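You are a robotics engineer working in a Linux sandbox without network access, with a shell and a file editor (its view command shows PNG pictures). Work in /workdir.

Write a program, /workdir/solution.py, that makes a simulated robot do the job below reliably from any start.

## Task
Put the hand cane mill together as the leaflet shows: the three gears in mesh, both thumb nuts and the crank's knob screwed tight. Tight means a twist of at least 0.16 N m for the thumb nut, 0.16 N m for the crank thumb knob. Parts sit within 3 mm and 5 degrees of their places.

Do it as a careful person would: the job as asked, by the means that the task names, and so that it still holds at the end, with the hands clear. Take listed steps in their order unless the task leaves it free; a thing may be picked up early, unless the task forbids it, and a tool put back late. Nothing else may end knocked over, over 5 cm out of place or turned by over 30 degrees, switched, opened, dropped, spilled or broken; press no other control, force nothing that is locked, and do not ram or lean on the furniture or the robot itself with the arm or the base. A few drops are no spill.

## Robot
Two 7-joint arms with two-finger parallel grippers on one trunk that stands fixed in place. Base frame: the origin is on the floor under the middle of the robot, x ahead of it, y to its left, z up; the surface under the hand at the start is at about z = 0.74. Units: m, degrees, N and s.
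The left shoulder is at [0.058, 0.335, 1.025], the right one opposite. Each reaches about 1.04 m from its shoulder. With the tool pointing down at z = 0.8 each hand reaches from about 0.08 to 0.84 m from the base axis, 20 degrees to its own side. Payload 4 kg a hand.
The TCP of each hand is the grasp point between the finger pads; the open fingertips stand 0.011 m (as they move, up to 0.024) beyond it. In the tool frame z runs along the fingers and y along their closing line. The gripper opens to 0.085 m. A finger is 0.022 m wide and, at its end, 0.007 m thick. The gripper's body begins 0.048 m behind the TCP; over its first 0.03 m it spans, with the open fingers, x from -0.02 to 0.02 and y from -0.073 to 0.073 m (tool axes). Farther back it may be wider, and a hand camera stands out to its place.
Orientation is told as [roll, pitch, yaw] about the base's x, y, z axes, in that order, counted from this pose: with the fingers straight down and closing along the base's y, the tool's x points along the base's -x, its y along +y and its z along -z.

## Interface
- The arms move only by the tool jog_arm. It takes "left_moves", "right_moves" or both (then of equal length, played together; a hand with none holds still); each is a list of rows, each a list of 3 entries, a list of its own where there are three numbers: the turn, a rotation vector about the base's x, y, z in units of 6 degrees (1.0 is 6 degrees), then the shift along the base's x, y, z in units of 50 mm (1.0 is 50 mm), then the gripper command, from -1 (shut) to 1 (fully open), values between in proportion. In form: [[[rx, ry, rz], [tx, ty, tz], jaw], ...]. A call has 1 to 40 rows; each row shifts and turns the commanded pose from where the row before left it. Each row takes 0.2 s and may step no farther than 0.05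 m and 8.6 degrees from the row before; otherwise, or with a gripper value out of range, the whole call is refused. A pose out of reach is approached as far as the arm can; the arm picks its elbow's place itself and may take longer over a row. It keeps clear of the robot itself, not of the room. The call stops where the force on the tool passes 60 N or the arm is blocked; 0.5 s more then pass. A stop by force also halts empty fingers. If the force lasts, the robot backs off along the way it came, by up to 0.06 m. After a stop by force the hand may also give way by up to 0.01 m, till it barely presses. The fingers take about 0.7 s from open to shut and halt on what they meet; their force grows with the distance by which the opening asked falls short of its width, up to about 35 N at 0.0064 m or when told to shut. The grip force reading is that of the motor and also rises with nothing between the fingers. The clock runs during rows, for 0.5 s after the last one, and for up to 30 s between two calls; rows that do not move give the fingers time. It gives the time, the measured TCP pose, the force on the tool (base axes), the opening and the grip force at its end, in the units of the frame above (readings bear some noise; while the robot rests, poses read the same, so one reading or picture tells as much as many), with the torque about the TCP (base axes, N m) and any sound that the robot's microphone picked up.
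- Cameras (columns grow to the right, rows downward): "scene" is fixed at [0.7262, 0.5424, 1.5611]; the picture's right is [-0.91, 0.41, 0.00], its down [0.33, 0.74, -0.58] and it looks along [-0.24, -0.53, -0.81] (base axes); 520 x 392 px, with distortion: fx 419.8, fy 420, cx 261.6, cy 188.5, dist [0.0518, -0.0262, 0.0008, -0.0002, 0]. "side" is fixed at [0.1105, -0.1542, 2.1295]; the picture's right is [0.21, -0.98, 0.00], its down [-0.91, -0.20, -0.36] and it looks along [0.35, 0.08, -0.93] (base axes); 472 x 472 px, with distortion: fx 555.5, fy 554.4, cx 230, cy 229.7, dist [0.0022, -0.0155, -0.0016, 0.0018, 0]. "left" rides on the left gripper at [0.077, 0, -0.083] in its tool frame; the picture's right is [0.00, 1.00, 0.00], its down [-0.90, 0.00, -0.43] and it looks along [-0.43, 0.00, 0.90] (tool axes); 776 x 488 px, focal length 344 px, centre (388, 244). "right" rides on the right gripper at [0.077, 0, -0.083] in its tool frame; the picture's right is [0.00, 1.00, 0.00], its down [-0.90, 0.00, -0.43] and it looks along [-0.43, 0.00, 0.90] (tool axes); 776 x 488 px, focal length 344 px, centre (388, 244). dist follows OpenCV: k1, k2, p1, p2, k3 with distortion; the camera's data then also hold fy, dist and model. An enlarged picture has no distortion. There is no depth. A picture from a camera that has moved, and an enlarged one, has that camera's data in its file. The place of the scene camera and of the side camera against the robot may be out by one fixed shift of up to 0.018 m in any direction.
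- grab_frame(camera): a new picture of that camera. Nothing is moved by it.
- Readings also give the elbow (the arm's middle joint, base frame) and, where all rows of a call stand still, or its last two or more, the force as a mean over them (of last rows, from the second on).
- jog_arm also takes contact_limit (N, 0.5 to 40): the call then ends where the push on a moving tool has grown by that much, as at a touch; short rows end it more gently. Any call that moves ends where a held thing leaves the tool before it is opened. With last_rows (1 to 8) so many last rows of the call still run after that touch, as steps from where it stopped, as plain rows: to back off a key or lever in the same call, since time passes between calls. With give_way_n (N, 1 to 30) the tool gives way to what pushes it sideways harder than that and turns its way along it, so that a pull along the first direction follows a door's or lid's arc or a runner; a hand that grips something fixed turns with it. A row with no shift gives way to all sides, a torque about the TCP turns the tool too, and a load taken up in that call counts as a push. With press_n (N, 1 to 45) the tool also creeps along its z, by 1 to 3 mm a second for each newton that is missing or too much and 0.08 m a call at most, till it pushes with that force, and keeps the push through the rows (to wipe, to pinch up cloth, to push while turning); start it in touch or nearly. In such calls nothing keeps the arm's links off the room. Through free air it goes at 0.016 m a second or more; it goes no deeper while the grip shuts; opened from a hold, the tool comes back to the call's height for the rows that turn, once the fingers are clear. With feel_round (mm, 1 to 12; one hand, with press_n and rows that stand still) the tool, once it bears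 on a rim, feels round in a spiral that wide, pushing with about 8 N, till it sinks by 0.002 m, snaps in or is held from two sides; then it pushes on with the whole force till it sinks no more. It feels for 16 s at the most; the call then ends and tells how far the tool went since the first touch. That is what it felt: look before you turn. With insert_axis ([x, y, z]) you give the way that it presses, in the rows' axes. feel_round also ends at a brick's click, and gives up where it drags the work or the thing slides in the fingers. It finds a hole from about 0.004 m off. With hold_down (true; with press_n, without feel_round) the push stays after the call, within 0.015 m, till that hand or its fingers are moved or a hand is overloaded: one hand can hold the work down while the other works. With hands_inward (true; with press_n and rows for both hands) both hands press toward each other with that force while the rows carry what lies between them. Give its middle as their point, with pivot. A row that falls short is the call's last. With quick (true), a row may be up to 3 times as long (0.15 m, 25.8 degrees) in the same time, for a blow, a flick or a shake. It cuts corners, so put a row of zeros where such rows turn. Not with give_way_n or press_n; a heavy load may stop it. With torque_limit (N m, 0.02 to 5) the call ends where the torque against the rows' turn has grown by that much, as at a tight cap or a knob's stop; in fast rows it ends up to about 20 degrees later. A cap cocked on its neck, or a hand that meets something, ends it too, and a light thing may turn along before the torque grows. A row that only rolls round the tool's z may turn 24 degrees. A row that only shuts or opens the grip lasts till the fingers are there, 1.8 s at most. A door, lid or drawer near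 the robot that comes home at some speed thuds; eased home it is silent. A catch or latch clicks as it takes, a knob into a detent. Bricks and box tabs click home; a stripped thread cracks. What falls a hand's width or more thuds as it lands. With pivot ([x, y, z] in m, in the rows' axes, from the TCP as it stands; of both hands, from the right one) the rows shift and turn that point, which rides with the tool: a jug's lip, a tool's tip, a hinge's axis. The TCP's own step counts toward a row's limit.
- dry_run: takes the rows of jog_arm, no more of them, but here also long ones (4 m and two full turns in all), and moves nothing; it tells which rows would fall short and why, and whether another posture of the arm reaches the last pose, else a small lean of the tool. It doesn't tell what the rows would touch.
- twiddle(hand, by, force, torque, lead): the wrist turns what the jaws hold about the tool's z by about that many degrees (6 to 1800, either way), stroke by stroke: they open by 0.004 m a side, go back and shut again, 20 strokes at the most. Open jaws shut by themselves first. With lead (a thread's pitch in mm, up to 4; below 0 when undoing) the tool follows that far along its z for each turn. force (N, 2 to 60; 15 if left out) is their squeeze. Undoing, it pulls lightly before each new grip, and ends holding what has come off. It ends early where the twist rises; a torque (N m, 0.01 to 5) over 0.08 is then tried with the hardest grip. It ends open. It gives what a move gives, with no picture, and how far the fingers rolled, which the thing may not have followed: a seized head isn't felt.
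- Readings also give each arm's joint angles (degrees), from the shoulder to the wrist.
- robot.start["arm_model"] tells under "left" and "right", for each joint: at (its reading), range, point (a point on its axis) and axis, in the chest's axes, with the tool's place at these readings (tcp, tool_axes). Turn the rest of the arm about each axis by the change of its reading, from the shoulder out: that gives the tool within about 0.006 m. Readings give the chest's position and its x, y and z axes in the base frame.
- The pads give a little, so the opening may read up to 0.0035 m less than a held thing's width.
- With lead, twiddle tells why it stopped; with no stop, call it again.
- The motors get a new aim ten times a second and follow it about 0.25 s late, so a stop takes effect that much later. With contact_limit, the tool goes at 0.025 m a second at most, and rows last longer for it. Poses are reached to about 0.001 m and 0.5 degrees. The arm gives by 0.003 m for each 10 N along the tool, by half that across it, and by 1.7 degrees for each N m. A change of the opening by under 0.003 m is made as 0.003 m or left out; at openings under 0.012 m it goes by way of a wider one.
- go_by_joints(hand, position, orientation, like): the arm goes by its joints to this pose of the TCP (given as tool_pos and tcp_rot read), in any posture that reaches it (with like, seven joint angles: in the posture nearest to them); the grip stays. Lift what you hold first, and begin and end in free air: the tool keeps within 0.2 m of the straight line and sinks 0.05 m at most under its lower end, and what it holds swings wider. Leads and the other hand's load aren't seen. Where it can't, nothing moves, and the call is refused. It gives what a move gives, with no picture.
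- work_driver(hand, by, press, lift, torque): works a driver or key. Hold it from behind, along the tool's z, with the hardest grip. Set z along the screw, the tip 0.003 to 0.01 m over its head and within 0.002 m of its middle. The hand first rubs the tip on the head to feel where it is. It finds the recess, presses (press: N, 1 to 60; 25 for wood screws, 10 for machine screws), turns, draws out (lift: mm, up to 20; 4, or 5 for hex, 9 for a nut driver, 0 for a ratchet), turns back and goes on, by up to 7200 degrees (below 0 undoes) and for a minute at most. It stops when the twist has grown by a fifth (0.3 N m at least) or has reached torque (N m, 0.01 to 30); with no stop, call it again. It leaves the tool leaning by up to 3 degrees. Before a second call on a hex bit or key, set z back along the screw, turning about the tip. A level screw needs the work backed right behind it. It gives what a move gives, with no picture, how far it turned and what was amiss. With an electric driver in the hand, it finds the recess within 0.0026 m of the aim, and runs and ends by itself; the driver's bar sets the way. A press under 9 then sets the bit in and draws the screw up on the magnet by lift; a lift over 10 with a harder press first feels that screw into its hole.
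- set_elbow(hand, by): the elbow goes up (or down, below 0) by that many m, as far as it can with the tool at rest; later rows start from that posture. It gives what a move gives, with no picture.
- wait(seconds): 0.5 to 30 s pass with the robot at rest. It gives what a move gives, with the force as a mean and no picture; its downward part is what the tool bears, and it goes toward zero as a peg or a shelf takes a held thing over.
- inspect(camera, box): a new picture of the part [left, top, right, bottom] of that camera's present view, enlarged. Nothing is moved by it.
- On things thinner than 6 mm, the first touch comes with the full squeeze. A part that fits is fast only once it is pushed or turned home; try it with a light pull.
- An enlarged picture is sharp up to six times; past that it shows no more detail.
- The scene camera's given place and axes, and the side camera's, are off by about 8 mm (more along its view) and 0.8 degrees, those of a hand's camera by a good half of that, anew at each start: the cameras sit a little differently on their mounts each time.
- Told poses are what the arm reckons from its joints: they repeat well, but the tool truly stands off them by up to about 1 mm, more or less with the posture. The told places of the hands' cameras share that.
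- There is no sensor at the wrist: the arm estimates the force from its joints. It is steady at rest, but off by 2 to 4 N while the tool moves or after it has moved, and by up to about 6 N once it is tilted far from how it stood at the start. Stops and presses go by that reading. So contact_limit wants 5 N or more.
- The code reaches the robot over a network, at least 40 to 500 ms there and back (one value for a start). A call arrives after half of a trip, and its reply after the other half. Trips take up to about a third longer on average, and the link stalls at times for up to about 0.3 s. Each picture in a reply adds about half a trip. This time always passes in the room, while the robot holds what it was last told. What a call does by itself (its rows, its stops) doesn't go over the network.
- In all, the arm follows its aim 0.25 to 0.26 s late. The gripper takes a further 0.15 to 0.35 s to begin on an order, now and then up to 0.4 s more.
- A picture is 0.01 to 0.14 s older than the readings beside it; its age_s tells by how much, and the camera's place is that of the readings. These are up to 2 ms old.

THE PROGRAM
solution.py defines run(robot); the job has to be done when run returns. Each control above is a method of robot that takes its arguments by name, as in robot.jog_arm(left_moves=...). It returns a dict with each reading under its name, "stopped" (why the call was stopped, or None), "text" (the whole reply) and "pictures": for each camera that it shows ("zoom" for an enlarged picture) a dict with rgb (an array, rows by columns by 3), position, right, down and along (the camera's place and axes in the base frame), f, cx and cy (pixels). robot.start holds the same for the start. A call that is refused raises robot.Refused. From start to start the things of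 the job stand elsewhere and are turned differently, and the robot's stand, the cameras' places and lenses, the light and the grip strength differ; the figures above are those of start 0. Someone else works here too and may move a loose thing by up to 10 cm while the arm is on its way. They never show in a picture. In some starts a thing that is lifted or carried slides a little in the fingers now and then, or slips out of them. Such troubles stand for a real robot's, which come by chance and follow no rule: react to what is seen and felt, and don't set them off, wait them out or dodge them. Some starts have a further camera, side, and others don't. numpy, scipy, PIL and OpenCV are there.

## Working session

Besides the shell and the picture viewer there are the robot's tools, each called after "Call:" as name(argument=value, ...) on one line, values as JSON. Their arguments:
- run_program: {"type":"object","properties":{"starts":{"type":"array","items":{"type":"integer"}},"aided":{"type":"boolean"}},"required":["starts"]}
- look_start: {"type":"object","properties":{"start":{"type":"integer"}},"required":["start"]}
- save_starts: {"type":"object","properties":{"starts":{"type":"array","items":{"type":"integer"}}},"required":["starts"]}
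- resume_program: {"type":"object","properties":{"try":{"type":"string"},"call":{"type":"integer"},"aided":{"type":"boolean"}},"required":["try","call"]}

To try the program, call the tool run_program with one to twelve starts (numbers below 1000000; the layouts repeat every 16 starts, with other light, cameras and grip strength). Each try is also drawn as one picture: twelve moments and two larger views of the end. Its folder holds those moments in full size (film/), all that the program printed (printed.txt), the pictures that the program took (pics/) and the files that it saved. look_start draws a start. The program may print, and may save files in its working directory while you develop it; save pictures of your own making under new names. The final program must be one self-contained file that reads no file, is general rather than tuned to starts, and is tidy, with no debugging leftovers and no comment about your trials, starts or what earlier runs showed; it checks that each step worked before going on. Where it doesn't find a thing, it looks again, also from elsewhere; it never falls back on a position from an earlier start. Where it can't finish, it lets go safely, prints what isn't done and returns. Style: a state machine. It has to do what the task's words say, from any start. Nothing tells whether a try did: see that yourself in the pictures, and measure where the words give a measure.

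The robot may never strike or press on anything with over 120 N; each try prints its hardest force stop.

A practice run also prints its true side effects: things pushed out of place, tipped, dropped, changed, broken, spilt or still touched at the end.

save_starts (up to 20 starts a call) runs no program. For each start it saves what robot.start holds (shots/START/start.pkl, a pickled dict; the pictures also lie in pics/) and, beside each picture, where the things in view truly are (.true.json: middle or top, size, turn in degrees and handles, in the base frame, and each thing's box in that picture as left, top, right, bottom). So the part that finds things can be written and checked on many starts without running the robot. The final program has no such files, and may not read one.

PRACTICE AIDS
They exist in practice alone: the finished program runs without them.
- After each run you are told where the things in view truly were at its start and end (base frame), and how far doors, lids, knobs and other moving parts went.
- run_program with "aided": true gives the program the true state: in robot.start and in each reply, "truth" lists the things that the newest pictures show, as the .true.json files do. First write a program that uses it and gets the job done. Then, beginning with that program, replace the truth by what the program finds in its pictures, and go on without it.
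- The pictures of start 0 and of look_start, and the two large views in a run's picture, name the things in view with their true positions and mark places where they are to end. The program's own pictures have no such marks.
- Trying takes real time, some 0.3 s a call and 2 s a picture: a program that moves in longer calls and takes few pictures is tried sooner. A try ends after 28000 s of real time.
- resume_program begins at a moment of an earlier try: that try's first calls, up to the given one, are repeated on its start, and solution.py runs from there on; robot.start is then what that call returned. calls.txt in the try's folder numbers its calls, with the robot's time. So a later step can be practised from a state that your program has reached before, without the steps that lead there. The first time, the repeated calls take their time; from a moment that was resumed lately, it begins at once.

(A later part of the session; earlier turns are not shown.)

```bash
cd /workdir; cat src/30_vision.py src/32_search.py src/34_calibration.py src/36_kinds.py
```

```text
# ---------------------------------------------------------------- fitting shapes to pictures

def nearest_rotation(M):
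    u, _, vt = np.linalg.svd(M)
    return u @ vt


def sample(image, uv, interpolation=cv2.INTER_LINEAR):
    """The image's values at points given as an array of shape (rows, columns, 2)."""
    return cv2.remap(image, np.ascontiguousarray(uv, np.float32), None, interpolation)


class Tint:
    """A range of hues (degrees) that are at least so saturated."""

    def __init__(self, hue, spread, saturation):
        self.hue, self.spread, self.saturation = hue, spread, saturation

    def match(self, rgb):
        smooth = cv2.GaussianBlur(rgb.astype(np.float32) + 3, (0, 0), 0.8)
        hue, saturation, _ = np.moveaxis(cv2.cvtColor(smooth / 258, cv2.COLOR_RGB2HSV), -1, 0)
        return (np.clip(3 - 2 * np.abs(wrap(hue - self.hue)) / self.spread, 0, 1)
                * np.clip(3 * saturation / self.saturation - 2, 0, 1))


class Mount:
    """How a hand's camera truly sits, as against its told place."""

    def __init__(self):
        self.error = Pose()


class View:
    """One picture of a hand's camera, with whatever stood in the way when it was taken."""

    def __init__(self, picture, mount, blockers=()):
        self.rgb, self.mount, self.blockers = picture["rgb"], mount, list(blockers)
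        axes = np.column_stack([picture["right"], picture["down"], picture["along"]])
        self.told = Pose(picture["position"], nearest_rotation(axes))
        self.f, self.centre = picture["f"], np.array([picture["cx"], picture["cy"]]) - 0.5
        self.size, self.mask = np.array(self.rgb.shape[1::-1]), None

    @property
    def camera(self):
        return self.told @ self.mount.error

    def slopes(self):
        """Colour gradients along the picture's columns and rows, in units of its grain."""
        tones = cv2.GaussianBlur(np.sqrt(self.rgb.astype(np.float32) + 12), (0, 0), 0.9)
        gx, gy = cv2.Sobel(tones, -1, 1, 0), cv2.Sobel(tones, -1, 0, 1)
        grain = max(float(np.median(np.linalg.norm(gx[::4, ::4], axis=2))), 0.2)
        return gx / grain, gy / grain

    def tinted(self, tint):
        """This view with only those edges left that border on the given hue."""
        if tint is None:
            return self
        view = copy.copy(self)
        view.mask = cv2.dilate(tint.match(self.rgb), np.ones((7, 7)))
        view.slopes = tuple(slope * view.mask[..., None] for slope in self.slopes)
        return view

    def project(self, P):
        C = self.camera.local(P)
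        return self.centre + self.f * C[..., :2] / np.maximum(C[..., 2:], 1e-4)

    def inside(self, uv, margin=3):
        return ((uv > margin) & (uv < self.size - 1 - margin)).all(-1)

    def on_level(self, uv, z):
        """The points at height z that show at these pixels."""
        camera = self.camera
        xy = (np.asarray(uv, float) - self.centre) / self.f
        rays = np.concatenate([xy, np.ones_like(xy[..., :1])], -1) @ camera.R.T
        return camera.p + rays * ((z - camera.p[2]) / np.minimum(rays[..., 2:], -1e-6))

    def shows(self, P, others=()):
        """Which of the points are in the picture and not behind something."""
        seen, eye = self.inside(self.project(P)), self.camera.p
        for shape, pose in self.blockers + list(others):
            if not seen.any():
                break
            rays, to_middle = unit(P[seen] - eye), pose(shape.middle) - eye
            if np.linalg.norm(np.cross(rays, to_middle), axis=1).min() < shape.radius:
                seen[seen] = ~shape.hides(pose.local(P[seen]), pose.local(eye))
        return seen

    def visible_edges(self, shape, pose, others=()):
        points, tangents = shape.edges(pose.local(self.camera.p))
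        seen = self.shows(pose(points), [(shape, pose), *others])
        return points[seen], tangents[seen]


class Matches:
    """The steps in brightness that lie across a shape's edges in one view."""

    CHOICES = 4

    def __init__(self, view, shape, pose, reach, others=()):
        self.view = view
        points, tangents = view.visible_edges(shape, pose, others)
        uv = view.project(pose(points))
        along = view.project(pose(points + tangents * 0.2 * MM)) - uv
        depth = view.camera.local(pose(points))[:, 2]
        keep = np.linalg.norm(along, axis=1) > 0.25 * 0.2 * MM * view.f / depth
        self.points, self.uv, along = points[keep], uv[keep], unit(along[keep])
        self.normal = along[:, ::-1] * [1, -1]
        self.count = len(self.points)
        if self.count:
            self.pixel = float(np.median(depth)) / view.f
            self.find_steps(along, int(np.clip(reach / self.pixel, 4, 60)))

    def find_steps(self, along, reach):
        offsets = np.arange(-reach, reach + 1)
        line = self.uv[:, None] + offsets[:, None] * self.normal[:, None]
        gx, gy = (sum(sample(g, line + s * along[:, None]) for s in (-1.3, 0, 1.3)) / 3
                  for g in self.view.slopes)
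        nx, ny = self.normal[:, 0, None, None], self.normal[:, 1, None, None]
        across = np.linalg.norm(gx * nx + gy * ny, axis=2)
        askew = np.linalg.norm(gy * nx - gx * ny, axis=2)
        before, here, after = across[:, :-2], across[:, 1:-1], across[:, 2:]
        clean = np.maximum(here - 1.6 * askew[:, 1:-1] - 1.5, 0)
        strength = np.where((here > before) & (here >= after), clean / (clean + 2.5), 0)
        place = offsets[1:-1] + 0.5 * (after - before) / np.maximum(2 * here - before - after, 1e-6)
        order = np.argsort(-strength * (1 - 0.4 * np.abs(offsets[1:-1]) / reach), 1)[:, :self.CHOICES]
        self.offsets = np.take_along_axis(place, order, 1)
        self.strength = np.take_along_axis(strength, order, 1)

    def residuals(self, pose, tolerance):
        """Per edge point: the way to its likeliest step in m, and the weight of that match."""
        moved = ((self.view.project(pose(self.points)) - self.uv) * self.normal).sum(1)
        misses = (self.offsets - moved[:, None]) * self.pixel
        weights = self.strength * np.exp(-0.5 * (misses / max(tolerance, 0.8 * self.pixel)) ** 2)
        best = np.arange(self.count), weights.argmax(1)
        return misses[best], weights[best]

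    def sensitivities(self, pose):
        """Edge points in the camera's frame, and how their shifts show across the edges."""
        C = self.view.camera.local(pose(self.points))
        slope = np.column_stack([self.normal, -(self.normal * C[:, :2]).sum(1) / C[:, 2]])
        return C, slope * (self.pixel * self.view.f / C[:, 2:])

    def pose_jacobian(self, pose):
        slope = self.sensitivities(pose)[1] @ self.view.camera.R.T
        return np.hstack([slope, np.cross(pose(self.points) - pose.p, slope)])

    def camera_jacobian(self, pose):
        C, slope = self.sensitivities(pose)
        return -np.hstack([slope, np.cross(C, slope)])

    def noise(self, tolerance):
        return np.sqrt(max(self.count / 60, 1)) * max(tolerance / 2, 0.4 * self.pixel)


def nudged(pose, step):
    return Pose(pose.p + step[:3], Rotation.from_rotvec(step[3:]).as_matrix() @ pose.R)


def difference(pose, origin):
    return np.concatenate([pose.p - origin.p, np.radians(rotvec(pose.R @ origin.R.T))])


def stiffness(shift_mm, turn_degrees, axes=np.eye(3)):
    """The inverse covariance of a pose that is known to these deviations along these axes."""
    K = np.zeros((6, 6))
    K[:3, :3] = axes @ np.diag((np.ones(3) * shift_mm * MM) ** -2) @ axes.T
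    K[3:, 3:] = axes @ np.diag(np.radians(np.ones(3) * turn_degrees) ** -2) @ axes.T
    return K


def stages(start_mm, end_mm=0.15):
    n = max(2, int(np.ceil(np.log(start_mm / end_mm) / np.log(2.2))) + 1)
    return np.geomspace(start_mm, end_mm, n) * MM


Fit = collections.namedtuple("Fit", "pose support count")


def support(matches, pose, tolerance=0.3 * MM):
    """The share of the edge points in view that the pictures bear out, and their number."""
    weights = [m.residuals(pose, tolerance)[1] for m in matches if m.count]
    count = sum(map(len, weights))
    return (float(np.concatenate(weights).mean()) if count else 0.0), count


def fit_pose(shape, pose, views, known, start_mm=2.0, others=(), prior=None, end_mm=0.15):
    """Move a shape until its edges lie on those in the views; known holds it near the prior."""
    prior, matches = prior or pose, []
    for tolerance in stages(start_mm, end_mm):
        matches = [m for m in (Matches(v, shape, pose, 2.5 * tolerance, others) for v in views)
                   if m.count]
        for _ in range(4):
            H, g = known.copy(), -known @ difference(pose, prior)
            for m in matches:
                misses, weights = m.residuals(pose, tolerance)
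                J = m.pose_jacobian(pose)
                weighted = J.T * (weights / m.noise(tolerance) ** 2)
                H += weighted @ J
                g += weighted @ misses
            pose = nudged(pose, np.linalg.solve(H, g))
    return Fit(pose, *support(matches, pose, max(2 * end_mm, 0.3) * MM))


# ---------------------------------------------------------------- searching for shapes

BINS = 8


class EdgeMap:
    """A view at a coarse scale: how much each pixel looks like an edge of each direction."""

    def __init__(self, view, depth, pixel=0.8 * MM):
        self.view = view
        scale = min(1.0, depth / view.f / pixel)
        size = np.round(view.size * scale).astype(int)
        small = cv2.resize(view.rgb, tuple(size), interpolation=cv2.INTER_AREA)
        self.f, self.centre = view.f * scale, (view.centre + 0.5) * scale - 0.5
        self.width, self.height = size
        tones = cv2.GaussianBlur(np.sqrt(small.astype(np.float32) + 12), (0, 0), 0.7)
        gx, gy = cv2.Sobel(tones, -1, 1, 0), cv2.Sobel(tones, -1, 0, 1)
        a, b = (gx * gx - gy * gy).sum(2), 2 * (gx * gy).sum(2)
        power, heading = (a * a + b * b) ** 0.25, 0.5 * np.arctan2(b, a)
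        grid = np.stack(np.meshgrid(np.arange(size[0]), np.arange(size[1])), -1)
        step = np.stack([np.cos(heading), np.sin(heading)], -1)
        ridge = (power >= sample(power, grid + step)) & (power >= sample(power, grid - step))
        clean = np.maximum(power - 2 * max(np.median(power), 0.3), 0)
        strength = (ridge * clean / (clean + 1.5)).astype(np.float32)
        if view.mask is not None:
            strength *= cv2.resize(view.mask, tuple(size), interpolation=cv2.INTER_AREA)
        self.free = self.free_of_blockers(scale)
        self.maps = np.stack([self.spread(strength, heading, k) * self.free for k in range(BINS)])
        self.busy = cv2.dilate(strength * self.free, np.ones((9, 9)))

    @staticmethod
    def spread(strength, heading, k):
        off = np.abs(wrap(heading - k * np.pi / BINS, np.pi)) / (np.pi / BINS)
        near = strength * np.clip(1.7 - off, 0, 1).astype(np.float32)
        wide = np.maximum(0.85 * cv2.dilate(near, np.ones((3, 3))), 0.5 * cv2.dilate(near, np.ones((5, 5))))
        wide = np.maximum(near, wide)
        return wide - 0.6 * cv2.GaussianBlur(wide, (0, 0), 7)

    def free_of_blockers(self, scale):
        free = np.ones((self.height, self.width), np.uint8)
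        for shape, pose in self.view.blockers:
            for solid in shape.solids:
                P = pose(solid.skin(10 * MM))
                P = P[self.view.camera.local(P)[:, 2] > 0.02]
                if len(P) > 3:
                    hull = cv2.convexHull(np.round(self.view.project(P) * scale).astype(np.int32))
                    cv2.fillConvexPoly(free, hull, 0)
        free = cv2.erode(free, np.ones((5, 5)), borderValue=0)
        return free.astype(np.float32)

    def pixels(self, C):
        """Flat pixel indices for points in the camera's frame, clipped to the blank border."""
        zoom = np.float32(self.f) / np.maximum(C[2], np.float32(0.01))
        u = np.clip(C[0] * zoom + np.float32(self.centre[0] + 0.5), 0, self.width - 1)
        v = np.clip(C[1] * zoom + np.float32(self.centre[1] + 0.5), 0, self.height - 1)
        return v.astype(np.int32) * self.width + u.astype(np.int32)

    def lookup(self, image, P):
        return image.ravel()[self.pixels(self.view.camera.local(P).T.astype(np.float32))]

    def score(self, shape, poses, shifts):
        """Mean edge response, and the share in view, for each pose moved by each shift."""
        camera = self.view.camera
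        outlines = [outline(shape, pose.local(camera.p)) for pose in poses]
        P = camera.local(np.array([pose(points) for pose, (points, _) in zip(poses, outlines)]))
        T = np.array([tangents @ pose.R.T for pose, (_, tangents) in zip(poses, outlines)]) @ camera.R
        along = T[..., :2] - P[..., :2] / P[..., 2:] * T[..., 2:]
        bins = np.round(np.arctan2(along[..., 0], -along[..., 1]) * BINS / np.pi).astype(np.int32) % BINS
        P, shifts = P.astype(np.float32), (shifts @ camera.R).astype(np.float32)
        index = self.pixels([P[..., k, None] + shifts[:, k] for k in range(3)])
        share = self.free.ravel()[index].mean(1)
        total = self.maps.ravel()[index + bins[..., None] * (self.width * self.height)].mean(1)
        return total / np.maximum(share, 0.6), share


def outline(shape, eye):
    """A fixed number of the edge points that show from about this viewpoint."""
    offset = eye - shape.middle
    key = tuple(np.round(unit(offset) * 7).astype(int)), int(round(2 * np.log2(np.linalg.norm(offset))))
    return outline_from(shape, *key)


@functools.lru_cache(maxsize=None)
def outline_from(shape, direction, octave):
    eye = shape.middle + unit(direction) * 2 ** (octave / 2)
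    points, tangents = shape.edges(eye)
    seen = ~shape.hides(points, eye) & (np.abs((tangents * unit(eye - points)).sum(1)) < 0.96)
    chosen = np.flatnonzero(seen)[np.linspace(0, seen.sum() - 1, 64).astype(int)]
    return points[chosen], tangents[chosen]


def grid_shifts(half_width, step):
    ticks = np.arange(-round(half_width / step), round(half_width / step) + 1) * step
    x, y = np.meshgrid(ticks, ticks)
    return np.column_stack([x.ravel(), y.ravel(), np.zeros(x.size)])


def joint_score(maps, shape, poses, shifts):
    """The score over several views, those that fit best counting most; zero where none sees."""
    total = np.zeros((len(poses), len(shifts)))
    weight, best = total.copy(), total.copy()
    for edge_map in maps:
        score, share = edge_map.score(shape, poses, shifts)
        counts = np.clip(2.5 * share - 1, 0, 1)
        total += counts * score
        weight += counts
        best = np.maximum(best, counts * score)
    doubt = 0.3 if len(maps) > 1 else 1e-3
    return 0.75 * total / (weight + doubt) + 0.25 * best


def best_placings(maps, shape, poses, shifts, count=1, apart=6 * MM):
    """The best few of the shifted poses, no two of them alike, with their scores."""
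    chunk = max(1, 6000 // len(shifts))
    score = np.vstack([joint_score(maps, shape, poses[k:k + chunk], shifts)
                       for k in range(0, len(poses), chunk)])
    probes = shape.skin[::max(1, len(shape.skin) // 12)]
    found = []
    for flat in np.argsort(-score, axis=None)[:60 * count]:
        i, j = np.unravel_index(flat, score.shape)
        pose = poses[i].shifted(shifts[j])
        if all(np.abs(pose(probes) - other(probes)).max() > apart for _, other in found):
            found.append((float(score[i, j]), pose))
        if len(found) == count:
            break
    return found


def align(shape, poses, views, half_width, known, count=1, others=(), end_mm=0.15):
    """Search about the given poses, level with them, and fit the best placings closely."""
    middle = poses[0](shape.middle)
    step = max(1.0 * MM, half_width / 14)
    maps = [EdgeMap(v, np.linalg.norm(middle - v.camera.p), 0.55 * step) for v in views]
    placings = best_placings(maps, shape, poses, grid_shifts(half_width, step), count, 2.5 * step)
    fits = [fit_pose(shape, pose, views, known, max(1.2, step / MM), others, end_mm=end_mm)
            for _, pose in placings]
    return max(fits, key=lambda fit: fit.support)


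# ---------------------------------------------------------------- calibrating a hand's camera

def sight_base(view, guess, half_width=12 * MM):
    """The base as this one view has it, whatever the camera's error."""
    heights = [guess.raised(z * MM) for z in (0, -3, 3, -6, 6, -9, 9, -12, 12)]
    return align(BASE, heights, [view], half_width, stiffness(8, 1.5), count=4)


def sight_pads(view, tool, width):
    """The tool as its own camera has it, found by the pads."""
    pads, view.blockers = pad_faces_shape(width), []
    ticks = np.arange(-14, 14.1) * MM
    shifts = np.array(list(itertools.product(ticks, ticks[3:-3], ticks))) @ tool.R.T
    placings = best_placings([EdgeMap(view, 0.1, 0.4 * MM)], pads, [tool], shifts, 6, 1.5 * MM)
    fits = [fit_pose(pads, pose, [view], stiffness(5, 0.02), 0.8, end_mm=0.12) for _, pose in placings]
    return max(fits, key=lambda fit: fit.support)


def solve_mount(mount, sightings, guess, pads=None):
    """Set the camera's error so that all views agree about the base and the pads.

    Returns the base and how badly they still disagree (about 1 when all is well).
    """
    relative = [(view.told, view.camera.inverse() @ pose) for view, pose in sightings]
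    noise = np.repeat([0.5 * MM, np.radians(0.12)], 3)
    spread = np.repeat([5 * MM, np.radians(0.6)], 3)
    anchors = [(view.told, view.camera.local(seen.p), tool.p) for view, seen, tool in filter(None, [pads])]

    def unpack(x):
        return nudged(Pose(), x[:6]), Pose(x[6:9], turn_z(x[9]))

    def misses(x):
        error, base = unpack(x)
        gaps = [difference(told @ error @ seen, base) / noise for told, seen in relative]
        gaps += [((told @ error)(seen) - true) / (0.1 * MM) for told, seen, true in anchors]
        return np.concatenate(gaps + [x[:6] / spread])

    start = np.concatenate([np.zeros(6), guess.p, [guess.yaw]])
    best = least_squares(misses, start, loss="soft_l1", x_scale="jac")
    mount.error, base = unpack(best.x)
    return base, np.sqrt(np.mean(best.fun[:-6] ** 2))


# ---------------------------------------------------------------- kinds of part and the leaflet's steps

Grip = collections.namedtuple("Grip", "tool hold width cost")
ALL_ROUND = range(0, 360, 15)
ANY_PITCH = sorted({sign * pitch for sign in (-1, 1)
                    for pitch in (0, 5, 10, 15, 22, 30, 38, 45, 60, 75, 90, 105, 120, 135, 150, 165, 180)})[1:]
SMALL_PITCH = (0, -5, 5, -10, 10, -20, 20)
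SIDE_ROOM = 5
LETTING_GO = 3


def grips(point, width, depth, spins=ALL_ROUND, pitches=ANY_PITCH, rolls=(0,), cost=0):
    """Ways to pinch a part at a point, with the fingertips reaching past it by depth (mm).

    A rolled grip meets the faces askew, and the part then rights itself between the pads.
    """
    found, point = [], np.array(point) * MM
    for spin, pitch, roll in itertools.product(spins, pitches, rolls):
        R = turn_z(spin) @ turn((0, 1, 0), pitch) @ DOWN
        square = Pose(point + R[:, 2] * (depth - tip_reach(width)) * MM, R)
        tool = square.turned(turn(R[:, 0], roll), point).shifted(R[:, 2] * abs(roll) * width * MM / 115)
        found.append(Grip(tool, square.inverse(), width, cost + 2 * abs(roll)))
    return found


class Kind:
    """One kind of part.

    period: the turn about its axis after which it looks the same (0 for a round part)
    drop: from how far above its seat (mm) it may be let go
    margin: how far the hands keep away from it while it lies about (mm)
    """

    def __init__(self, name, shape, count, grips, period=0, drop=0, margin=2.5, heavy=False, tint=None):
        self.name, self.shape, self.count, self.grips = name, shape, count, grips
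        self.period, self.drop, self.margin, self.heavy, self.tint = period, drop, margin, heavy, tint
        self.tools = Pose.stack([grip.tool for grip in grips])
        self.holds = Pose.stack([grip.hold for grip in grips])
        self.costs = np.array([grip.cost for grip in grips], float)

    @functools.lru_cache(maxsize=None)
    def admits(self, index):
        """Whether the part leaves the opened gripper room to come to this grip."""
        grip = self.grips[index]
        skin = gripper_shape(grip.width + 2 * SIDE_ROOM).skin
        if any(self.shape.distance(grip.tool.backed(d * MM)(skin)).min() < MM for d in (0, 20)):
            return False
        return self.shape.distance(grip.hold.inverse()(gripper_shape(grip.width).skin)).min() > -0.7 * MM


def roller_grips(square_middle):
    return (grips((0, 0, square_middle), 10, 7, range(0, 360, 90), cost=4)
            + grips((0, 0, 84), 14, 5) + grips((0, 0, 47), 44, 12, cost=6))


GUIDE = Kind("cane guide", guide_shape(), 1, period=180, drop=2, tint=Tint(0, 18, 0.3),
             grips=grips((0, 0, 53), 6, 8, (0, 180)) + grips((0, 0, 48), 32, 8, (90, 270), cost=6)
             + grips((0, 0, 31), 32, 2, (90, 270), cost=15) + grips((0, 0, 11), 6, 8, (0, 180), cost=15))
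BUSH = Kind("bronze bush", bush_shape(), 3, drop=5,
            grips=grips((0, 0, 15.5), 28, 6) + grips((0, 0, 15.5), 28, 2.5, cost=5)
            + grips((0, 0, 5.5), 20, 3.5, cost=8))
SHORT_ROLLER = Kind("short roller", roller_shape(110), 2, roller_grips(100), 90, 3, 5, heavy=True)
LONG_ROLLER = Kind("long roller", roller_shape(122.5, 134), 1, roller_grips(110), 90, 3, 5, heavy=True)
SLEEVE = Kind("spacer sleeve", sleeve_shape(), 2, drop=12, margin=4,
              grips=grips((0, 0, 58), 18, 9) + grips((0, 0, 35), 18, 7, cost=6)
              + grips((0, 0, 12), 18, 9, cost=6))
BRIDGE = Kind("mill bridge", bridge_shape(), 1, period=360, drop=6,
              grips=grips((0, 0, 5), 58, 4.5, (90, 270), SMALL_PITCH, (0, -4, 4, -8, 8)))
NUT = Kind("thumb nut", thumb_shape(14.8, 8, 4, 14, 4.3), 2,
           grips=grips((0, 0, 9), 30, 6) + grips((0, 0, 9), 30, 2, cost=8))
GEAR = Kind("brass gear", gear_shape(), 3, period=90, drop=3,
            grips=grips((0, 0, 16), 22, 4.5) + grips((0, 0, 16), 22, 1, cost=8)
            + grips((0, 0, 5), 54, 4, range(0, 360, 30), cost=20))
CRANK = Kind("mill crank", crank_shape(), 1, period=360, drop=2,
             grips=grips((0, 0, 6), 24, 4.5, (90, 270), SMALL_PITCH, (0, -4, 4))
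             + grips((0, 28, 7), 16, 4, (90, 270), cost=20))
KNOB = Kind("crank thumb knob", thumb_shape(15.15, 8.5, 6, 18, 3.4), 1,
            grips=grips((0, 0, 12), 30, 6) + grips((0, 0, 12), 30, 2, cost=8))
SQUARES = {SHORT_ROLLER: square_shape(110), LONG_ROLLER: square_shape(122.5)}
KINDS = (BRIDGE, CRANK, LONG_ROLLER, SHORT_ROLLER, GEAR, GUIDE, SLEEVE, BUSH, KNOB, NUT)

# seat: the part's place on the base; entry: how far above it (mm) the part first meets the mill;
# period: the turn about its axis after which the seat is the same (0 where any turn will do).
Step = collections.namedtuple("Step", "kind seat entry period")

STEPS = (
    [Step(GUIDE, SLOT, 10, 180)]
    + [Step(BUSH, at_mm(*at, -11.5), 11.5, 0) for at in HOLES]
    + [Step(kind, at_mm(*at, -8), 16, 0) for kind, at in zip((SHORT_ROLLER, SHORT_ROLLER, LONG_ROLLER), HOLES)]
    + [Step(SLEEVE, at_mm(*at, 0), 98, 0) for at in STUDS]
    + [Step(BRIDGE, at_mm(0, 0, 70), 56, 360)]
    + [Step(NUT, at_mm(*at, 80), 18, 0) for at in STUDS]
    + [Step(GEAR, at_mm(*at, 82, yaw), entry, 90) for at, yaw, entry in zip(HOLES[::-1], (0, 24.5, 5.5), (44, 20, 20))]
    + [Step(CRANK, at_mm(*HOLES[2], 104), 22, 360), Step(KNOB, at_mm(*HOLES[2], 116), 10, 0)]
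)
```

```bash
cd /workdir; cat src/40_scene.py src/42_arm.py src/46_looking.py src/50_survey.py
```

```text
# ---------------------------------------------------------------- what stands where

FAR = 30 * MM


class Thing:
    """A shape at its place; the hands keep margin (mm) away from it."""

    def __init__(self, shape, pose, margin):
        self.shape, self.pose, self.margin = shape, pose, margin * MM

    @property
    def middle(self):
        return self.pose(self.shape.middle)

    def distance(self, P):
        """The least distance of the points from this thing, counted up to FAR."""
        hull = self.pose(self.shape.hull)
        P = P[P[:, 2] < hull[:, 2].max() + FAR]
        P = P[((P > hull.min(0) - FAR) & (P < hull.max(0) + FAR)).all(1)]
        return min(self.shape.distance(self.pose.local(P)).min(), FAR) if len(P) else FAR


class Part(Thing):
    def __init__(self, kind, pose):
        super().__init__(kind.shape, pose, kind.margin)
        self.kind, self.step = kind, None


def crowding(P, things):
    """A cost for how near the points come to the things; infinite within a thing's margin."""
    cost = 0.0
    for thing in things:
        margins = thing.distance(P) / thing.margin
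        if margins < 1:
            return np.inf
        cost += 8 * max(0.0, 3 - margins) ** 2 / 2
    return cost


class Scene:
    """The base with its board and table, the parts, and whatever else is in the way."""

    def __init__(self, base):
        self.base = base
        self.table, self.board = Thing(TABLE, base, 0.7), Thing(BOARD, base, 0.7)
        self.fixed = [self.table, self.board, Thing(BASE, base, 1.0), Thing(FIXTURES, base, 1.0)]
        self.clutter, self.parts = [], []

    def things(self, *without):
        return [thing for thing in self.fixed + self.clutter + self.parts if thing not in without]

    def loose(self, kind):
        return [part for part in self.parts if part.kind is kind and part.step is None]

    def seated(self):
        return [part for part in self.parts if part.step is not None]

    def seated_at(self, step):
        return next((part for part in self.parts if part.step is step), None)

    def roller_under(self, seat):
        rollers = [part for part in self.seated() if part.kind in SQUARES]
        return min(rollers, key=lambda roller: np.linalg.norm(roller.pose.p - seat.p))

    def mill(self):
        """The base with all that sits on it, in the base's frame."""
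        return Assembly([(BASE, Pose())]
                        + [(part.shape, self.base.inverse() @ part.pose) for part in self.seated()])

    def occluders(self, *without):
        return [(thing.shape, thing.pose) for thing in self.things(self.table, self.board, *without)]


# ---------------------------------------------------------------- the arms

class Trouble(Exception):
    """A step did not go as it should."""


class NoWay(Trouble):
    """An arm can't get where it should."""


class Link:
    """The robot, with its latest readings."""

    def __init__(self, robot):
        self.robot, self.reading = robot, dict(robot.start)

    def call(self, control, **arguments):
        try:
            reply = getattr(self.robot, control)(**arguments)
        except self.robot.Refused as refusal:
            raise Trouble(f"{control} was refused: {refusal}")
        self.reading.update(reply)
        DEV.called(control, arguments, reply)  #DEV
        return reply


def between(start, goal, shares, extra_roll=0):
    """Poses on the straight way to goal: the tool's axis swings over while the tool rolls about it."""
    swing = shortest_turn(start.axis, goal.axis)
    roll = Pose(R=(swing @ start.R).T @ goal.R).yaw + extra_roll
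    swings = Rotation.from_rotvec(np.outer(shares, rotvec(swing)), degrees=True).as_matrix()
    rolls = Rotation.from_rotvec(np.outer(shares, UP * roll), degrees=True).as_matrix()
    return Pose(start.p + np.outer(shares, goal.p - start.p), swings @ start.R @ rolls)


def leg(start, goal, shift=0.045, degrees=8.0, extra_roll=0, eased=True):
    """The poses of a straight move, no farther apart than shift and degrees."""
    probe = between(start, goal, [0.0, 0.1], extra_roll)
    distance, angle = (10 * value for value in probe[0].gap(probe[1]))
    count = int(np.ceil(max(distance / shift, angle / degrees, 1e-3) * (1.55 if eased else 1)))
    shares = np.arange(1, count + 1) / count
    path = between(start, goal, shares * shares * (3 - 2 * shares) if eased else shares, extra_roll)
    return [path[k] for k in range(count)]


class Arm:
    """One arm with its gripper and its camera."""

    def __init__(self, link, name):
        self.link, self.name, self.side = link, name, 1 if name == "left" else -1
        start, model = link.reading, link.reading["arm_model"][name]
        chest = Pose(start["chest position"], np.transpose(start["chest axes"]))
        shoulder, elbow, wrist, tcp = chest([*model["point"][1::2], model["tcp"]])
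        self.shoulder = shoulder
        self.upper, self.fore, self.hand = np.linalg.norm(np.diff([shoulder, elbow, wrist, tcp], axis=0), axis=1)
        self.mount = Mount()
        self.lens = View(start["pictures"][name], self.mount)
        self.eye = self.pose.inverse() @ self.lens.told
        self.aim, self.opening = self.pose, FULL_OPENING
        self.load = self.hold = self.span = self.other = None

    def read(self, what):
        return np.array(self.link.reading[f"{self.name}_{what}"], float)

    @property
    def pose(self):
        R = Rotation.from_euler("xyz", self.read("tcp_rot"), degrees=True).as_matrix()
        return Pose(self.read("tool_pos"), R @ DOWN)

    @property
    def width(self):
        return int(np.clip(np.round(self.read("gripper_width") / MM), 0, FULL_OPENING))

    @property
    def body(self):
        return Thing(gripper_shape(self.width), self.pose, 2.5)

    # ---- reach

    def posture(self, tool):
        """With the elbow up and out: the reach to spare (m), and the wrist's swivel, bend and roll."""
        reach = tool.p - tool.axis * self.hand - self.shoulder
        length, along = np.linalg.norm(reach, axis=-1, keepdims=True), unit(reach)
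        outward = np.array([0, 0.2 * self.side, 1])
        elbow_hinge = unit(np.cross(outward, along))
        cosine = np.clip((self.fore ** 2 + length ** 2 - self.upper ** 2) / (2 * self.fore * length), -1, 1)
        forearm = along * cosine - np.cross(along, elbow_hinge) * np.sqrt(1 - cosine ** 2)
        hinge = np.cross(forearm, tool.axis)
        roll = np.degrees(np.arctan2(-dot(hinge, tool.R[..., 0]), -dot(hinge, tool.R[..., 1])))
        return (self.upper + self.fore - length[..., 0], angle_between(hinge, elbow_hinge),
                angle_between(forearm, tool.axis), roll)

    def strain(self, tool):
        """A cost for how hard the arm finds these tool poses; infinite where it can't take them."""
        spare, swivel, bend, roll = self.posture(tool)
        cost = (40 * np.maximum(1 - spare / 0.035, 0) ** 2 + 0.03 * np.abs(roll)
                + 0.4 * np.maximum(np.abs(roll) - 100, 0) + np.maximum(35 - bend, 0)
                + np.maximum(bend - 103, 0) + 0.3 * np.maximum(swivel - 80, 0))
        able = ((spare > 0.004) & (spare < 0.42) & (np.abs(roll) < 152) & (swivel < 125)
                & (bend > 18) & (bend < 113))
        return np.where(able, cost, np.inf)

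    def unwinding(self, start, goal):
        """The full turns of roll to add on the way to goal, so that the wrist stays in its range."""
        rolls = self.posture(between(start, goal, np.linspace(0, 1, 25)))[3]
        first = rolls[0] + 360 * np.round((self.side * self.read("joint angles")[6] - rolls[0]) / 360)
        return 360 * np.round((rolls[-1] - first - wrap(np.diff(rolls)).sum()) / 360)

    # ---- moving

    def rows(self, poses):
        jaw = float(2 * self.opening / FULL_OPENING - 1)
        return {f"{self.name}_moves": [[(rotvec(b.R @ a.R.T) / 6).tolist(), ((b.p - a.p) / 0.05).tolist(), jaw]
                                       for a, b in zip([self.aim] + poses, poses)]}

    def can_follow(self, poses):
        stride = int(np.ceil(len(poses) / 39))
        return not any("fall short" in key for key in self.link.call("dry_run", **self.rows(poses[::-stride][::-1])))

    def track(self, aim=None):
        """Keep count of the commanded pose: the one aimed at, drawn toward the one that was reached."""
        on_course = aim is not None and aim.gap(self.pose)[0] < 1.6 * MM and aim.gap(self.pose)[1] < 1
        self.aim = between(aim, self.pose, [0.35])[0] if on_course else self.pose
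        if self.load:
            self.load.pose = self.pose @ self.hold

    def play(self, poses, **options):
        """Run through the poses, and return why the arm stopped, if it did."""
        for k in range(0, len(poses), 40):
            stopped = self.link.call("jog_arm", **self.rows(poses[k:k + 40]), **options)["stopped"]
            if stopped or "press_n" in options or "give_way_n" in options:
                self.track()
            elif k + 40 < len(poses):
                self.aim = poses[k + 39]
            else:
                self.track(poses[-1])
            if stopped:
                return stopped
        return None

    def follow(self, poses):
        """Run through the poses and come to rest."""
        stopped = self.play(poses + poses[-1:] * 2)
        if stopped and self.load is None and "left the tool" in stopped:
            nearest = int(np.argmin([pose.gap(self.pose) @ np.array([1, MM]) for pose in poses]))
            stopped = self.play(leg(self.aim, poses[nearest]) + poses[nearest:] + poses[-1:])
        if stopped:
            raise Trouble(f"the {self.name} arm was stopped: {stopped}")

    def move(self, goal, shift=0.03):
        self.follow(leg(self.aim, goal, shift))

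    def settle(self, goal, point, tolerance, tries=3):
        """Bring the tool to goal, until a point that rides with it is that near its place sideways."""
        for _ in range(tries):
            self.move(goal, 0.015)
            if np.hypot(*(point - self.pose(goal.local(point)))[:2]) < tolerance:
                break

    def feel(self, goal, newtons):
        """Move straight toward goal, and tell whether a touch ended the move."""
        stopped = self.play(leg(self.aim, goal, 0.005, 3.0, eased=False) + [goal] * 2, contact_limit=newtons)
        if stopped and self.load and "left the tool" in stopped:
            raise Trouble(f"the {self.load.kind.name} left the fingers")
        return bool(stopped)

    def press(self, newtons, rows=5, **options):
        """Push straight down with this force."""
        self.play([self.aim] * rows, press_n=newtons, insert_axis=[0, 0, -1], **options)

    def set_jaws(self, opening):
        self.opening = min(opening, FULL_OPENING)
        self.play([self.aim])

    def twiddle(self, degrees, torque):
        """Screw down what lies between the jaws, and tell whether the twist rose to the torque."""
        self.load = None
        reply = self.link.call("twiddle", hand=self.name, by=degrees, torque=torque, lead=THREAD_PITCH)
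        self.opening = self.width
        self.track()
        return "twist" in (reply["stopped"] or "")

    def twist(self):
        """The torque about the upright that the tool bears at rest."""
        self.link.call("wait", seconds=1.5)
        return self.read("moment")[2]

    # ---- looking

    def look(self, centre=None, radius=None):
        """A picture of the hand's camera: all of it, or enlarged about a ball."""
        if centre is None:
            picture = self.link.call("grab_frame", camera=self.name)["pictures"][self.name]
        else:
            picture = self.link.call("inspect", camera=self.name, box=self.box(centre, radius))["pictures"]["zoom"]
        view = View(picture, self.mount, [(fingers_shape(self.width), self.pose), (self.other.body.shape, self.other.pose)])
        view.told.p = self.pose(self.eye.p)
        return view

    def box(self, centre, radius):
        lens = self.lens
        x, y, depth = (self.pose @ self.eye @ self.mount.error).local(centre)
        depth = max(depth, 0.03)
        share = np.clip(2 * lens.f * radius * np.hypot(depth, y) / depth ** 2 / lens.size[1], 1 / 6, 1)
        size = lens.size * share
        corner = np.clip(lens.centre + lens.f * np.array([x, y]) / depth - size / 2, 0, lens.size - size)
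        return [float(value) for value in (*corner, *(corner + size))]


# ---------------------------------------------------------------- looking at a part closely

RESTING = stiffness((4, 4, 0.3), (0.15, 0.15, 10))
OFFERED = stiffness(2, (1, 1, 3))


def refit(part, views, others, known):
    """The part's pose in these views, near where it is thought to be."""
    spins = (0, -4, 4, -8, 8) if part.kind.period else (0,)
    poses = [part.pose.spun(spin) for spin in spins]
    views = [view.tinted(part.kind.tint) for view in views]
    return align(part.shape, poses, views, 6 * MM, known, 2, others)


def refit_square(roller, shift, view, others):
    """A seated roller's pose, by the square end of its shaft."""
    shape, known = SQUARES[roller.kind], stiffness((0.6, 0.6, 0.4), (0.1, 0.1, 10))
    fits = [fit_pose(shape, roller.pose.shifted(shift).spun(spin), [view], known, 1.0, others)
            for spin in range(0, 90, 10)]
    return max(fits, key=lambda fit: fit.support)


def refit_held(part, tool, view):
    """The pose of a part between the pads: as it was, unless the picture shows that it slid or swung."""
    view, closing = view.tinted(part.kind.tint), tool.R[:, 1]
    across = unit(np.cross(closing, part.pose.axis))
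    axes = np.column_stack([across, closing, np.cross(across, closing)])
    same = fit_pose(part.shape, part.pose, [view], stiffness((0.5, 0.3, 0.5), (0.3, 0.5, 1.5), axes), 0.6)
    pinch = tool((0, 0, 0.01))
    poses = [part.pose.turned(turn(closing, swing), pinch) for swing in range(-24, 25, 2)]
    shifts = grid_shifts(12 * MM, MM) @ axes[:, [0, 2, 1]].T
    edges = EdgeMap(view, np.linalg.norm(part.middle - view.camera.p), 0.5 * MM)
    fits = [fit_pose(part.shape, pose, [view], stiffness((2, 0.5, 2), (1, 3, 5), axes), 1.0)
            for _, pose in best_placings([edges], part.shape, poses, shifts, 3, 2 * MM)]
    moved = max(fits, key=lambda fit: fit.support)
    DEV.log('   held same', same.support, same.count, (same.pose.p - part.pose.p) @ tool.R * 1000, rotvec(same.pose.R @ part.pose.R.T) @ tool.R, 'moved', moved.support, moved.count, (moved.pose.p - part.pose.p) @ tool.R * 1000, rotvec(moved.pose.R @ part.pose.R.T) @ tool.R)  #DEV
    return moved if moved.support > same.support + 0.08 else same
# ---------------------------------------------------------------- getting to know the room

TABLE_HEIGHT = 0.74
BASE_HEIGHT = 30 * MM
TALLEST_PART = 150 * MM


def parking_pose(arm):
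    return Pose((0.40, 0.47 * arm.side, 1.04), turn_z(180 + 20 * arm.side) @ DOWN)


def park(scene, arm):
    if arm.pose.gap(parking_pose(arm))[0] > 0.03:
        travel(scene, arm, parking_pose(arm))


def go_to_best(scene, arm, tools, costs):
    """Take the cheapest of these tool poses that is free and can be reached."""
    costs = costs + arm.strain(tools) + 0.04 * angle_between(tools.R[..., 0], arm.pose.R[:, 0])
    things, failures = scene.things(arm.load) + [arm.other.body], 0
    for k in np.argsort(costs)[:min(np.isfinite(costs).sum(), 300)]:
        P = swept(arm.width, [tools[k]])
        if failures < 3 and all(thing.distance(P) > 22 * MM for thing in things):
            try:
                return travel(scene, arm, tools[k])
            except NoWay:
                failures += 1
    raise NoWay(f"the {arm.name} camera finds no place to look from")


def look_down(scene, arm, spot, height=0.33):
    """A whole picture from about straight above a spot."""
    tools = viewpoints(arm, spot, (height, height + 0.05), (0, 15, 30))
    cameras = tools @ arm.eye
    go_to_best(scene, arm, tools, 2 * angle_between(cameras.axis, -UP) + 100 * (cameras.p[:, 2] - spot[2]))
    return arm.look()


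def unexplored(base):
    """The scene before the parts are known: nothing may come as low as the tallest of them."""
    scene = Scene(base)
    scene.clutter = [Thing(TABLE, base.raised(TALLEST_PART), 5), Thing(LEAFLET, base @ at_mm(162, 0, -30), 5)]
    return scene


def find_base(arms):
    """Look over the table until the base shows."""
    left, right = arms
    scene = unexplored(Pose((0.75, 0, TABLE_HEIGHT + BASE_HEIGHT)))
    for arm, x, y in ((right, 0.62, -0.17), (right, 0.70, -0.40), (left, 0.62, 0.20), (right, 0.40, -0.17)):
        park(scene, arm.other)
        view = look_down(scene, arm, np.array([x, y, TABLE_HEIGHT]), 0.42)
        poses = [Pose((x, y, scene.base.p[2]), turn_z(yaw)) for yaw in range(-180, 180, 3)]
        placings = best_placings([EdgeMap(view, 0.4, 2.5 * MM)], BASE, poses, grid_shifts(0.24, 0.005), 3, 0.03)
        fit = max((sight_base(view, pose) for _, pose in placings), key=lambda fit: fit.support)
        DEV.log('base', fit.support, fit.pose.p * 1000, fit.pose.yaw)  #DEV
        if fit.support > 0.4:
            return Pose((*fit.pose.p[:2], scene.base.p[2]), turn_z(fit.pose.yaw))
    raise Trouble("the mill's base is nowhere to be seen")


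def calibrate(scene, arm):
    """Learn how the hand's camera truly sits, and return the base as this arm has it."""
    arm.set_jaws(55)
    view = arm.look(arm.pose((0.011, 0, -0.004)), 0.034)
    pads = sight_pads(view, arm.pose, float(arm.read("gripper_width")) / MM)
    anchor = (view, pads.pose, arm.pose) if pads.support > 0.5 else None
    DEV.log('pads', arm.name, pads.support, arm.pose.local(pads.pose.p) * 1000)  #DEV
    arm.set_jaws(FULL_OPENING)
    target = scene.base.raised(0.02).p
    tools = viewpoints(arm, target, (0.28, 0.33), (0, 15, 30, 45), aside=-6)
    costs, sightings = 150 * np.linalg.norm(tools.p - target, axis=1), []
    for _ in range(6):
        go_to_best(scene, arm, tools, costs)
        view = arm.look(target, 0.115)
        fit = sight_base(view, scene.base)
        costs = costs + 1.5 * np.maximum(35 - angle_between(tools.axis, arm.pose.axis), 0)
        costs = costs + 0.3 * np.maximum(50 - angle_between(tools.R[..., 1], arm.pose.R[:, 1]), 0)
        if fit.support > 0.45:
            sightings.append((view, fit.pose))
        DEV.log('calib view', fit.support, fit.pose.p * 1000, fit.pose.yaw, fit.pose.tilt); DEV.show('calib', view, [(BASE, fit.pose)])  #DEV
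        if len(sightings) >= (3 if anchor else 5):
            base, discord = solve_mount(arm.mount, sightings, scene.base, anchor)
            DEV.log('calib', arm.name, 'mount', arm.mount.error.p * 1000, rotvec(arm.mount.error.R), 'base', base.p * 1000, base.yaw, 'discord', discord)  #DEV
            if discord < 3:
                return base
            arm.mount.error, sightings = Pose(), []
    raise Trouble(f"the {arm.name} camera can't be calibrated")


def survey(scene, arm):
    """Pictures from above of this arm's side of the table."""
    views = []
    for k, y in enumerate((0, -0.22, -0.44) if arm.side < 0 else (0.22, 0.44)):
        for x in (-0.24, -0.04, 0.16)[::1 if k % 2 else -1]:
            views.append(look_down(scene, arm, scene.base((x, y, -BASE_HEIGHT))))
    return views
```

```bash
cd /workdir; cat src/44_planning.py
```

```text
# ---------------------------------------------------------------- planning moves and grips

STANDOFF = 80 * MM
HOVER = 12 * MM
PASSING_COST = 45

Placing = collections.namedtuple("Placing", "cost tool drop")
Taking = collections.namedtuple("Taking", "cost arm part grip")
Meeting = collections.namedtuple("Meeting", "cost grip pose")
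NOWHERE = Placing(np.inf, None, 0)


def swept(width, poses):
    return np.vstack([pose(gripper_shape(min(width, FULL_OPENING)).skin) for pose in poses])


def lean_cost(tool):
    lean = angle_between(tool.axis, -UP)
    return np.where(lean < 70, 0.5 * lean + 1.5 * np.maximum(lean - 40, 0), np.inf)


def cheapest(bounds, evaluate, limit=np.inf, tries=400):
    """The best result of evaluate(index), trying the lowest bounds first while they can still win."""
    best = None
    for index in np.argsort(bounds)[:tries]:
        if bounds[index] >= limit:
            break
        result = evaluate(int(index))
        if result and result.cost < limit:
            best, limit = result, result.cost
    return best


def within_reach(arm, tool):
    """The tool pose, drawn level toward the shoulder as far as the reach asks for."""
    inward = unit((arm.shoulder - tool.p) * [1, 1, 0])
    for _ in range(40):
        if arm.posture(tool)[0] > 0.01:
            break
        tool = tool.shifted(0.005 * inward)
    return tool


def routes(scene, arm, goal):
    """Free ways to the goal, the lowest first: up, across and down again."""
    start, things = arm.aim, scene.things(arm.load) + [arm.other.body]
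    skin = gripper_shape(arm.width).skin
    if arm.load:
        skin = np.vstack([skin, arm.hold(arm.load.shape.skin)])

    def room(a, b, extra_roll=0):
        P = np.vstack([pose(skin) for pose in leg(a, b, 0.015, 6.0, extra_roll, eased=False)])
        return min(thing.distance(P) for thing in things)

    def via(tool, height):
        return within_reach(arm, tool.raised(max(height - tool.p[2], 0)))

    low, high = sorted((start.p[2], goal.p[2]))
    for height in [low, *np.arange(max(low + 0.02, high - 0.06), high + 0.3, 0.025)]:
        first, second = (start, goal) if height == low else (via(start, height), via(goal, height))
        extra_roll = arm.unwinding(first, second)
        if room(first, second, extra_roll) > 20 * MM and min(room(start, first), room(second, goal)) > 0:
            pace = (0.035, 7.0) if arm.load else (0.045, 8.0)
            yield leg(start, first, *pace) + leg(first, second, *pace, extra_roll) + leg(second, goal, *pace)


def travel(scene, arm, goal):
    distance, angle = arm.pose.gap(goal)
    if distance < 8 * MM and angle < 3:
        return arm.move(goal)
    for path in itertools.islice(routes(scene, arm, goal), 3):
        if arm.can_follow(path):
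            return arm.follow(path)
    raise NoWay(f"the {arm.name} arm finds no way there")


def viewpoints(arm, target, distances, leans, aside=0.0):
    """Tool poses that aim the camera at the target, with the lean of the line of sight."""
    cameras = []
    for distance, lean, heading, roll in itertools.product(distances, leans, range(0, 360, 30), range(0, 360, 30)):
        if lean > 0 or heading == 0:
            R = turn(turn_z(heading)[1], lean) @ DOWN @ turn_z(roll)
            cameras.append(Pose(target - R[:, 2] * distance, R @ turn((1, 0, 0), -aside)))
    return Pose.stack(cameras) @ arm.eye.inverse()


class Planner:
    """Finds the grips and tool poses that bring a part to its seat."""

    def __init__(self, scene, step, seat):
        self.scene, self.step, self.kind = scene, step, step.kind
        self.seats = Pose.stack([seat.spun(a) for a in range(0, 360, step.period or 15)])
        self.checked = {}

    # ---- placing

    def placing_strain(self, arm, tools):
        cost = lean_cost(tools) + np.maximum(arm.strain(tools), arm.strain(tools.raised(self.step.entry * MM + HOVER)))
        return cost + self.step_cost(tools)

    def step_cost(self, tools):
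        if self.kind in (NUT, KNOB):
            lean = angle_between(tools.axis, -UP)
            return np.where(lean < 8, 4 * lean, np.inf)
        return 0

    def placing_room(self, part, tool, width):
        """The cost of the crowding at the seat, and from how high the part has to be let go."""
        key = width, tuple(np.round(tool.p * 2000)), tuple(np.round(tool.R[:, 1:].ravel() * 100))
        if key not in self.checked:
            options = []
            for drop in sorted({0, self.kind.drop / 2, self.kind.drop}):
                low = tool.raised(drop * MM)
                down = swept(width, [low.raised(h * self.step.entry * MM) for h in (0, 0.3, 0.6, 1)])
                away = swept(width + 2 * LETTING_GO, [low.backed(d * STANDOFF) for d in (0, 0.2, 0.5, 1)])
                options.append((crowding(np.vstack([down, away]), self.scene.things(part)) + drop, drop))
                if options[-1][0] < drop + 3:
                    break
            self.checked[key] = min(options)
        return self.checked[key]

    def placing(self, arm, part, hold, width, limit=np.inf, near=None):
        """The best way for this arm to seat the part as it holds it."""
        tools = self.seats @ hold.inverse()
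        strains = self.placing_strain(arm, tools)
        if near is not None:
            strains = strains + 0.3 * angle_between(tools.R[..., 0], near.R[:, 0])

        def evaluate(k):
            cost, drop = self.placing_room(part, tools[k], width)
            return Placing(strains[k] + cost, tools[k], drop * MM)

        return cheapest(strains, evaluate, limit) or NOWHERE

    def placing_bounds(self, arm):
        if (arm, "bounds") not in self.checked:
            tools = self.seats[:, None] @ self.kind.holds.inverse()
            self.checked[arm, "bounds"] = self.placing_strain(arm, tools).min(0)
        return self.checked[arm, "bounds"]

    # ---- taking

    def taking_bounds(self, arm, part):
        tools = part.pose @ self.kind.tools
        strains = [arm.strain(pose) for pose in (tools, tools.backed(STANDOFF), tools.raised(30 * MM))]
        return self.kind.costs + lean_cost(tools) + np.max(strains, 0) + self.sag(part.pose @ self.kind.tools, part.pose)

    def sag(self, tools, poses):
        """A cost for how hard a heavy part's weight twists it about the closing line."""
        if not self.kind.heavy:
            return 0
        lever = (poses @ at_mm(z=47)).p - (tools @ at_mm(z=12)).p
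        return 2500 * np.maximum(np.abs(dot(np.cross(lever, UP), tools.R[..., 1])) - 0.008, 0)

    def taking_room(self, part, index):
        if not self.kind.admits(index):
            return np.inf
        grip = self.kind.grips[index]
        tool = part.pose @ grip.tool
        toward = swept(grip.width + 2 * SIDE_ROOM, [tool.backed(d * STANDOFF) for d in (0, 0.2, 0.5, 1)])
        up = swept(grip.width, [tool.raised(h * MM) for h in (0, 15, 35)])
        return crowding(np.vstack([toward, up]), self.scene.things(part))

    def direct(self, arm, part, limit):
        """The best grip with which this arm both takes and seats the part."""
        taking = self.taking_bounds(arm, part)

        def evaluate(k):
            grip = self.kind.grips[k]
            cost = taking[k] + self.placing(arm, part, grip.hold, grip.width, limit - taking[k]).cost
            return cost < limit and Taking(cost + self.taking_room(part, k), arm, part, grip)

        return cheapest(taking + self.placing_bounds(arm), evaluate, limit, 1500)

    # ---- passing a part from hand to hand

    def final_grips(self, arm, part):
        """The grips with which this arm can seat the part, with their costs, the best first."""
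        if arm not in self.checked:
            bounds, found = self.kind.costs + self.placing_bounds(arm), []
            for k in np.argsort(bounds)[:min(np.isfinite(bounds).sum(), 500)]:
                grip = self.kind.grips[k]
                cost = grip.cost + self.placing(arm, part, grip.hold, grip.width).cost
                if np.isfinite(cost) and self.kind.admits(int(k)):
                    found.append((cost, grip))
            self.checked[arm] = sorted(found, key=lambda entry: entry[0])
        return self.checked[arm]

    def meeting(self, giver, part, hold, width, limit=np.inf):
        """Where and how the other hand best takes the part from the giver."""
        held_by = Thing(gripper_shape(width), hold.inverse(), 2.0)
        opened = Thing(gripper_shape(min(width + 2 * LETTING_GO, FULL_OPENING)), hold.inverse(), 2.0)
        options = self.final_grips(giver.other, part)

        def evaluate(k):
            cost, grip = options[k]
            toward = swept(grip.width + 2 * SIDE_ROOM, [grip.tool.backed(d * STANDOFF) for d in (0, 0.3, 1)])
            cost += crowding(toward, [held_by])
            if cost < limit:
                cost += crowding(swept(grip.width, [grip.tool]), [opened])
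            place = cost < limit and self.meeting_place(giver, part, hold, width, grip)
            return place and Meeting(cost + place.cost, grip, place.pose)

        return cheapest([cost for cost, _ in options], evaluate, limit)

    def meeting_place(self, giver, part, hold, width, grip):
        tools = meeting_tools(giver.side).shifted(self.scene.base.p * [1, 0, 1])
        poses = tools @ hold
        takers = poses @ grip.tool
        costs = 100 * (tools.p[:, 2] - self.scene.base.p[2]) + self.sag(tools, poses) + self.sag(takers, poses)
        for arm, stack in ((giver, tools), (giver.other, takers)):
            costs = costs + np.maximum(arm.strain(stack), arm.strain(stack.backed(STANDOFF)))
            costs = costs + 0.5 * np.maximum(angle_between(stack.axis, -UP) - 75, 0)

        def evaluate(k):
            P = np.vstack([swept(w, [tool, tool.backed(STANDOFF)])
                           for w, tool in ((width, tools[k]), (grip.width + 2 * SIDE_ROOM, takers[k]))]
                          + [poses[k](part.shape.skin)])
            free = all(thing.distance(P) > 25 * MM for thing in self.scene.things(part))
            return free and Meeting(costs[k] - 10, grip, poses[k])

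        return cheapest(costs - 10, evaluate, tries=40)

    def relayed(self, arm, part, limit):
        """The best grip with which this arm takes the part to pass it on."""
        options = limit > PASSING_COST and self.final_grips(arm.other, part)
        if not options:
            return None
        taking, tried = self.taking_bounds(arm, part) + PASSING_COST, []

        def evaluate(k):
            grip, cost = self.kind.grips[k], taking[k] + self.taking_room(part, k)
            if cost + options[0][0] >= limit or len(tried) > 12:
                return None
            tried.append(k)
            meeting = self.meeting(arm, part, grip.hold, grip.width, limit - cost)
            return meeting and Taking(cost + meeting.cost, arm, part, grip)

        return cheapest(taking + options[0][0] + 10, evaluate, limit)

    def best_taking(self, arms, parts):
        best = None
        for plan, part, arm in itertools.product((self.direct, self.relayed), parts, arms):
            best = plan(arm, part, best.cost if best else 400) or best
        return best


def steadying(scene, arm, crank, knob_seat):
    """A tool pose that pinches the crank's counterweight, clear of the hand that turns the knob."""
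    options = grips((*COUNTERWEIGHT, 14), 31, 7, pitches=(-90, -80, -70, -60, 60, 70, 80, 90))
    tools = crank.pose @ Pose.stack([grip.tool for grip in options])
    things = scene.things(crank) + [Thing(TURNING_HAND, knob_seat, 6)]
    across = 0.5 * np.abs(angle_between(tools.R[..., 1], crank.pose.R[:, 1]) - 90)
    bounds = across + np.maximum(arm.strain(tools), arm.strain(tools.backed(STANDOFF)))

    def evaluate(k):
        P = swept(31 + 2 * SIDE_ROOM, [tools[k].backed(d * STANDOFF) for d in (0, 0.3, 1)])
        return Placing(bounds[k] + crowding(P, things), tools[k], 0)

    return cheapest(bounds, evaluate) or NOWHERE


@functools.lru_cache(maxsize=None)
def meeting_tools(side):
    """Poses in which a hand may hold a part out to the other, before the base and above its top."""
    spots = list(itertools.product((-0.22, -0.15), (-0.08, 0.04), (0.11, 0.16, 0.22)))
    turns = [turn_z(side * heading) @ turn((1, 0, 0), -side * lean) @ DOWN @ turn_z(roll)
             for heading in (0, 30) for lean in range(0, 91, 15) for roll in range(0, 360, 30)]
    return Pose.stack([Pose(spot, R) for spot in spots for R in turns])
```

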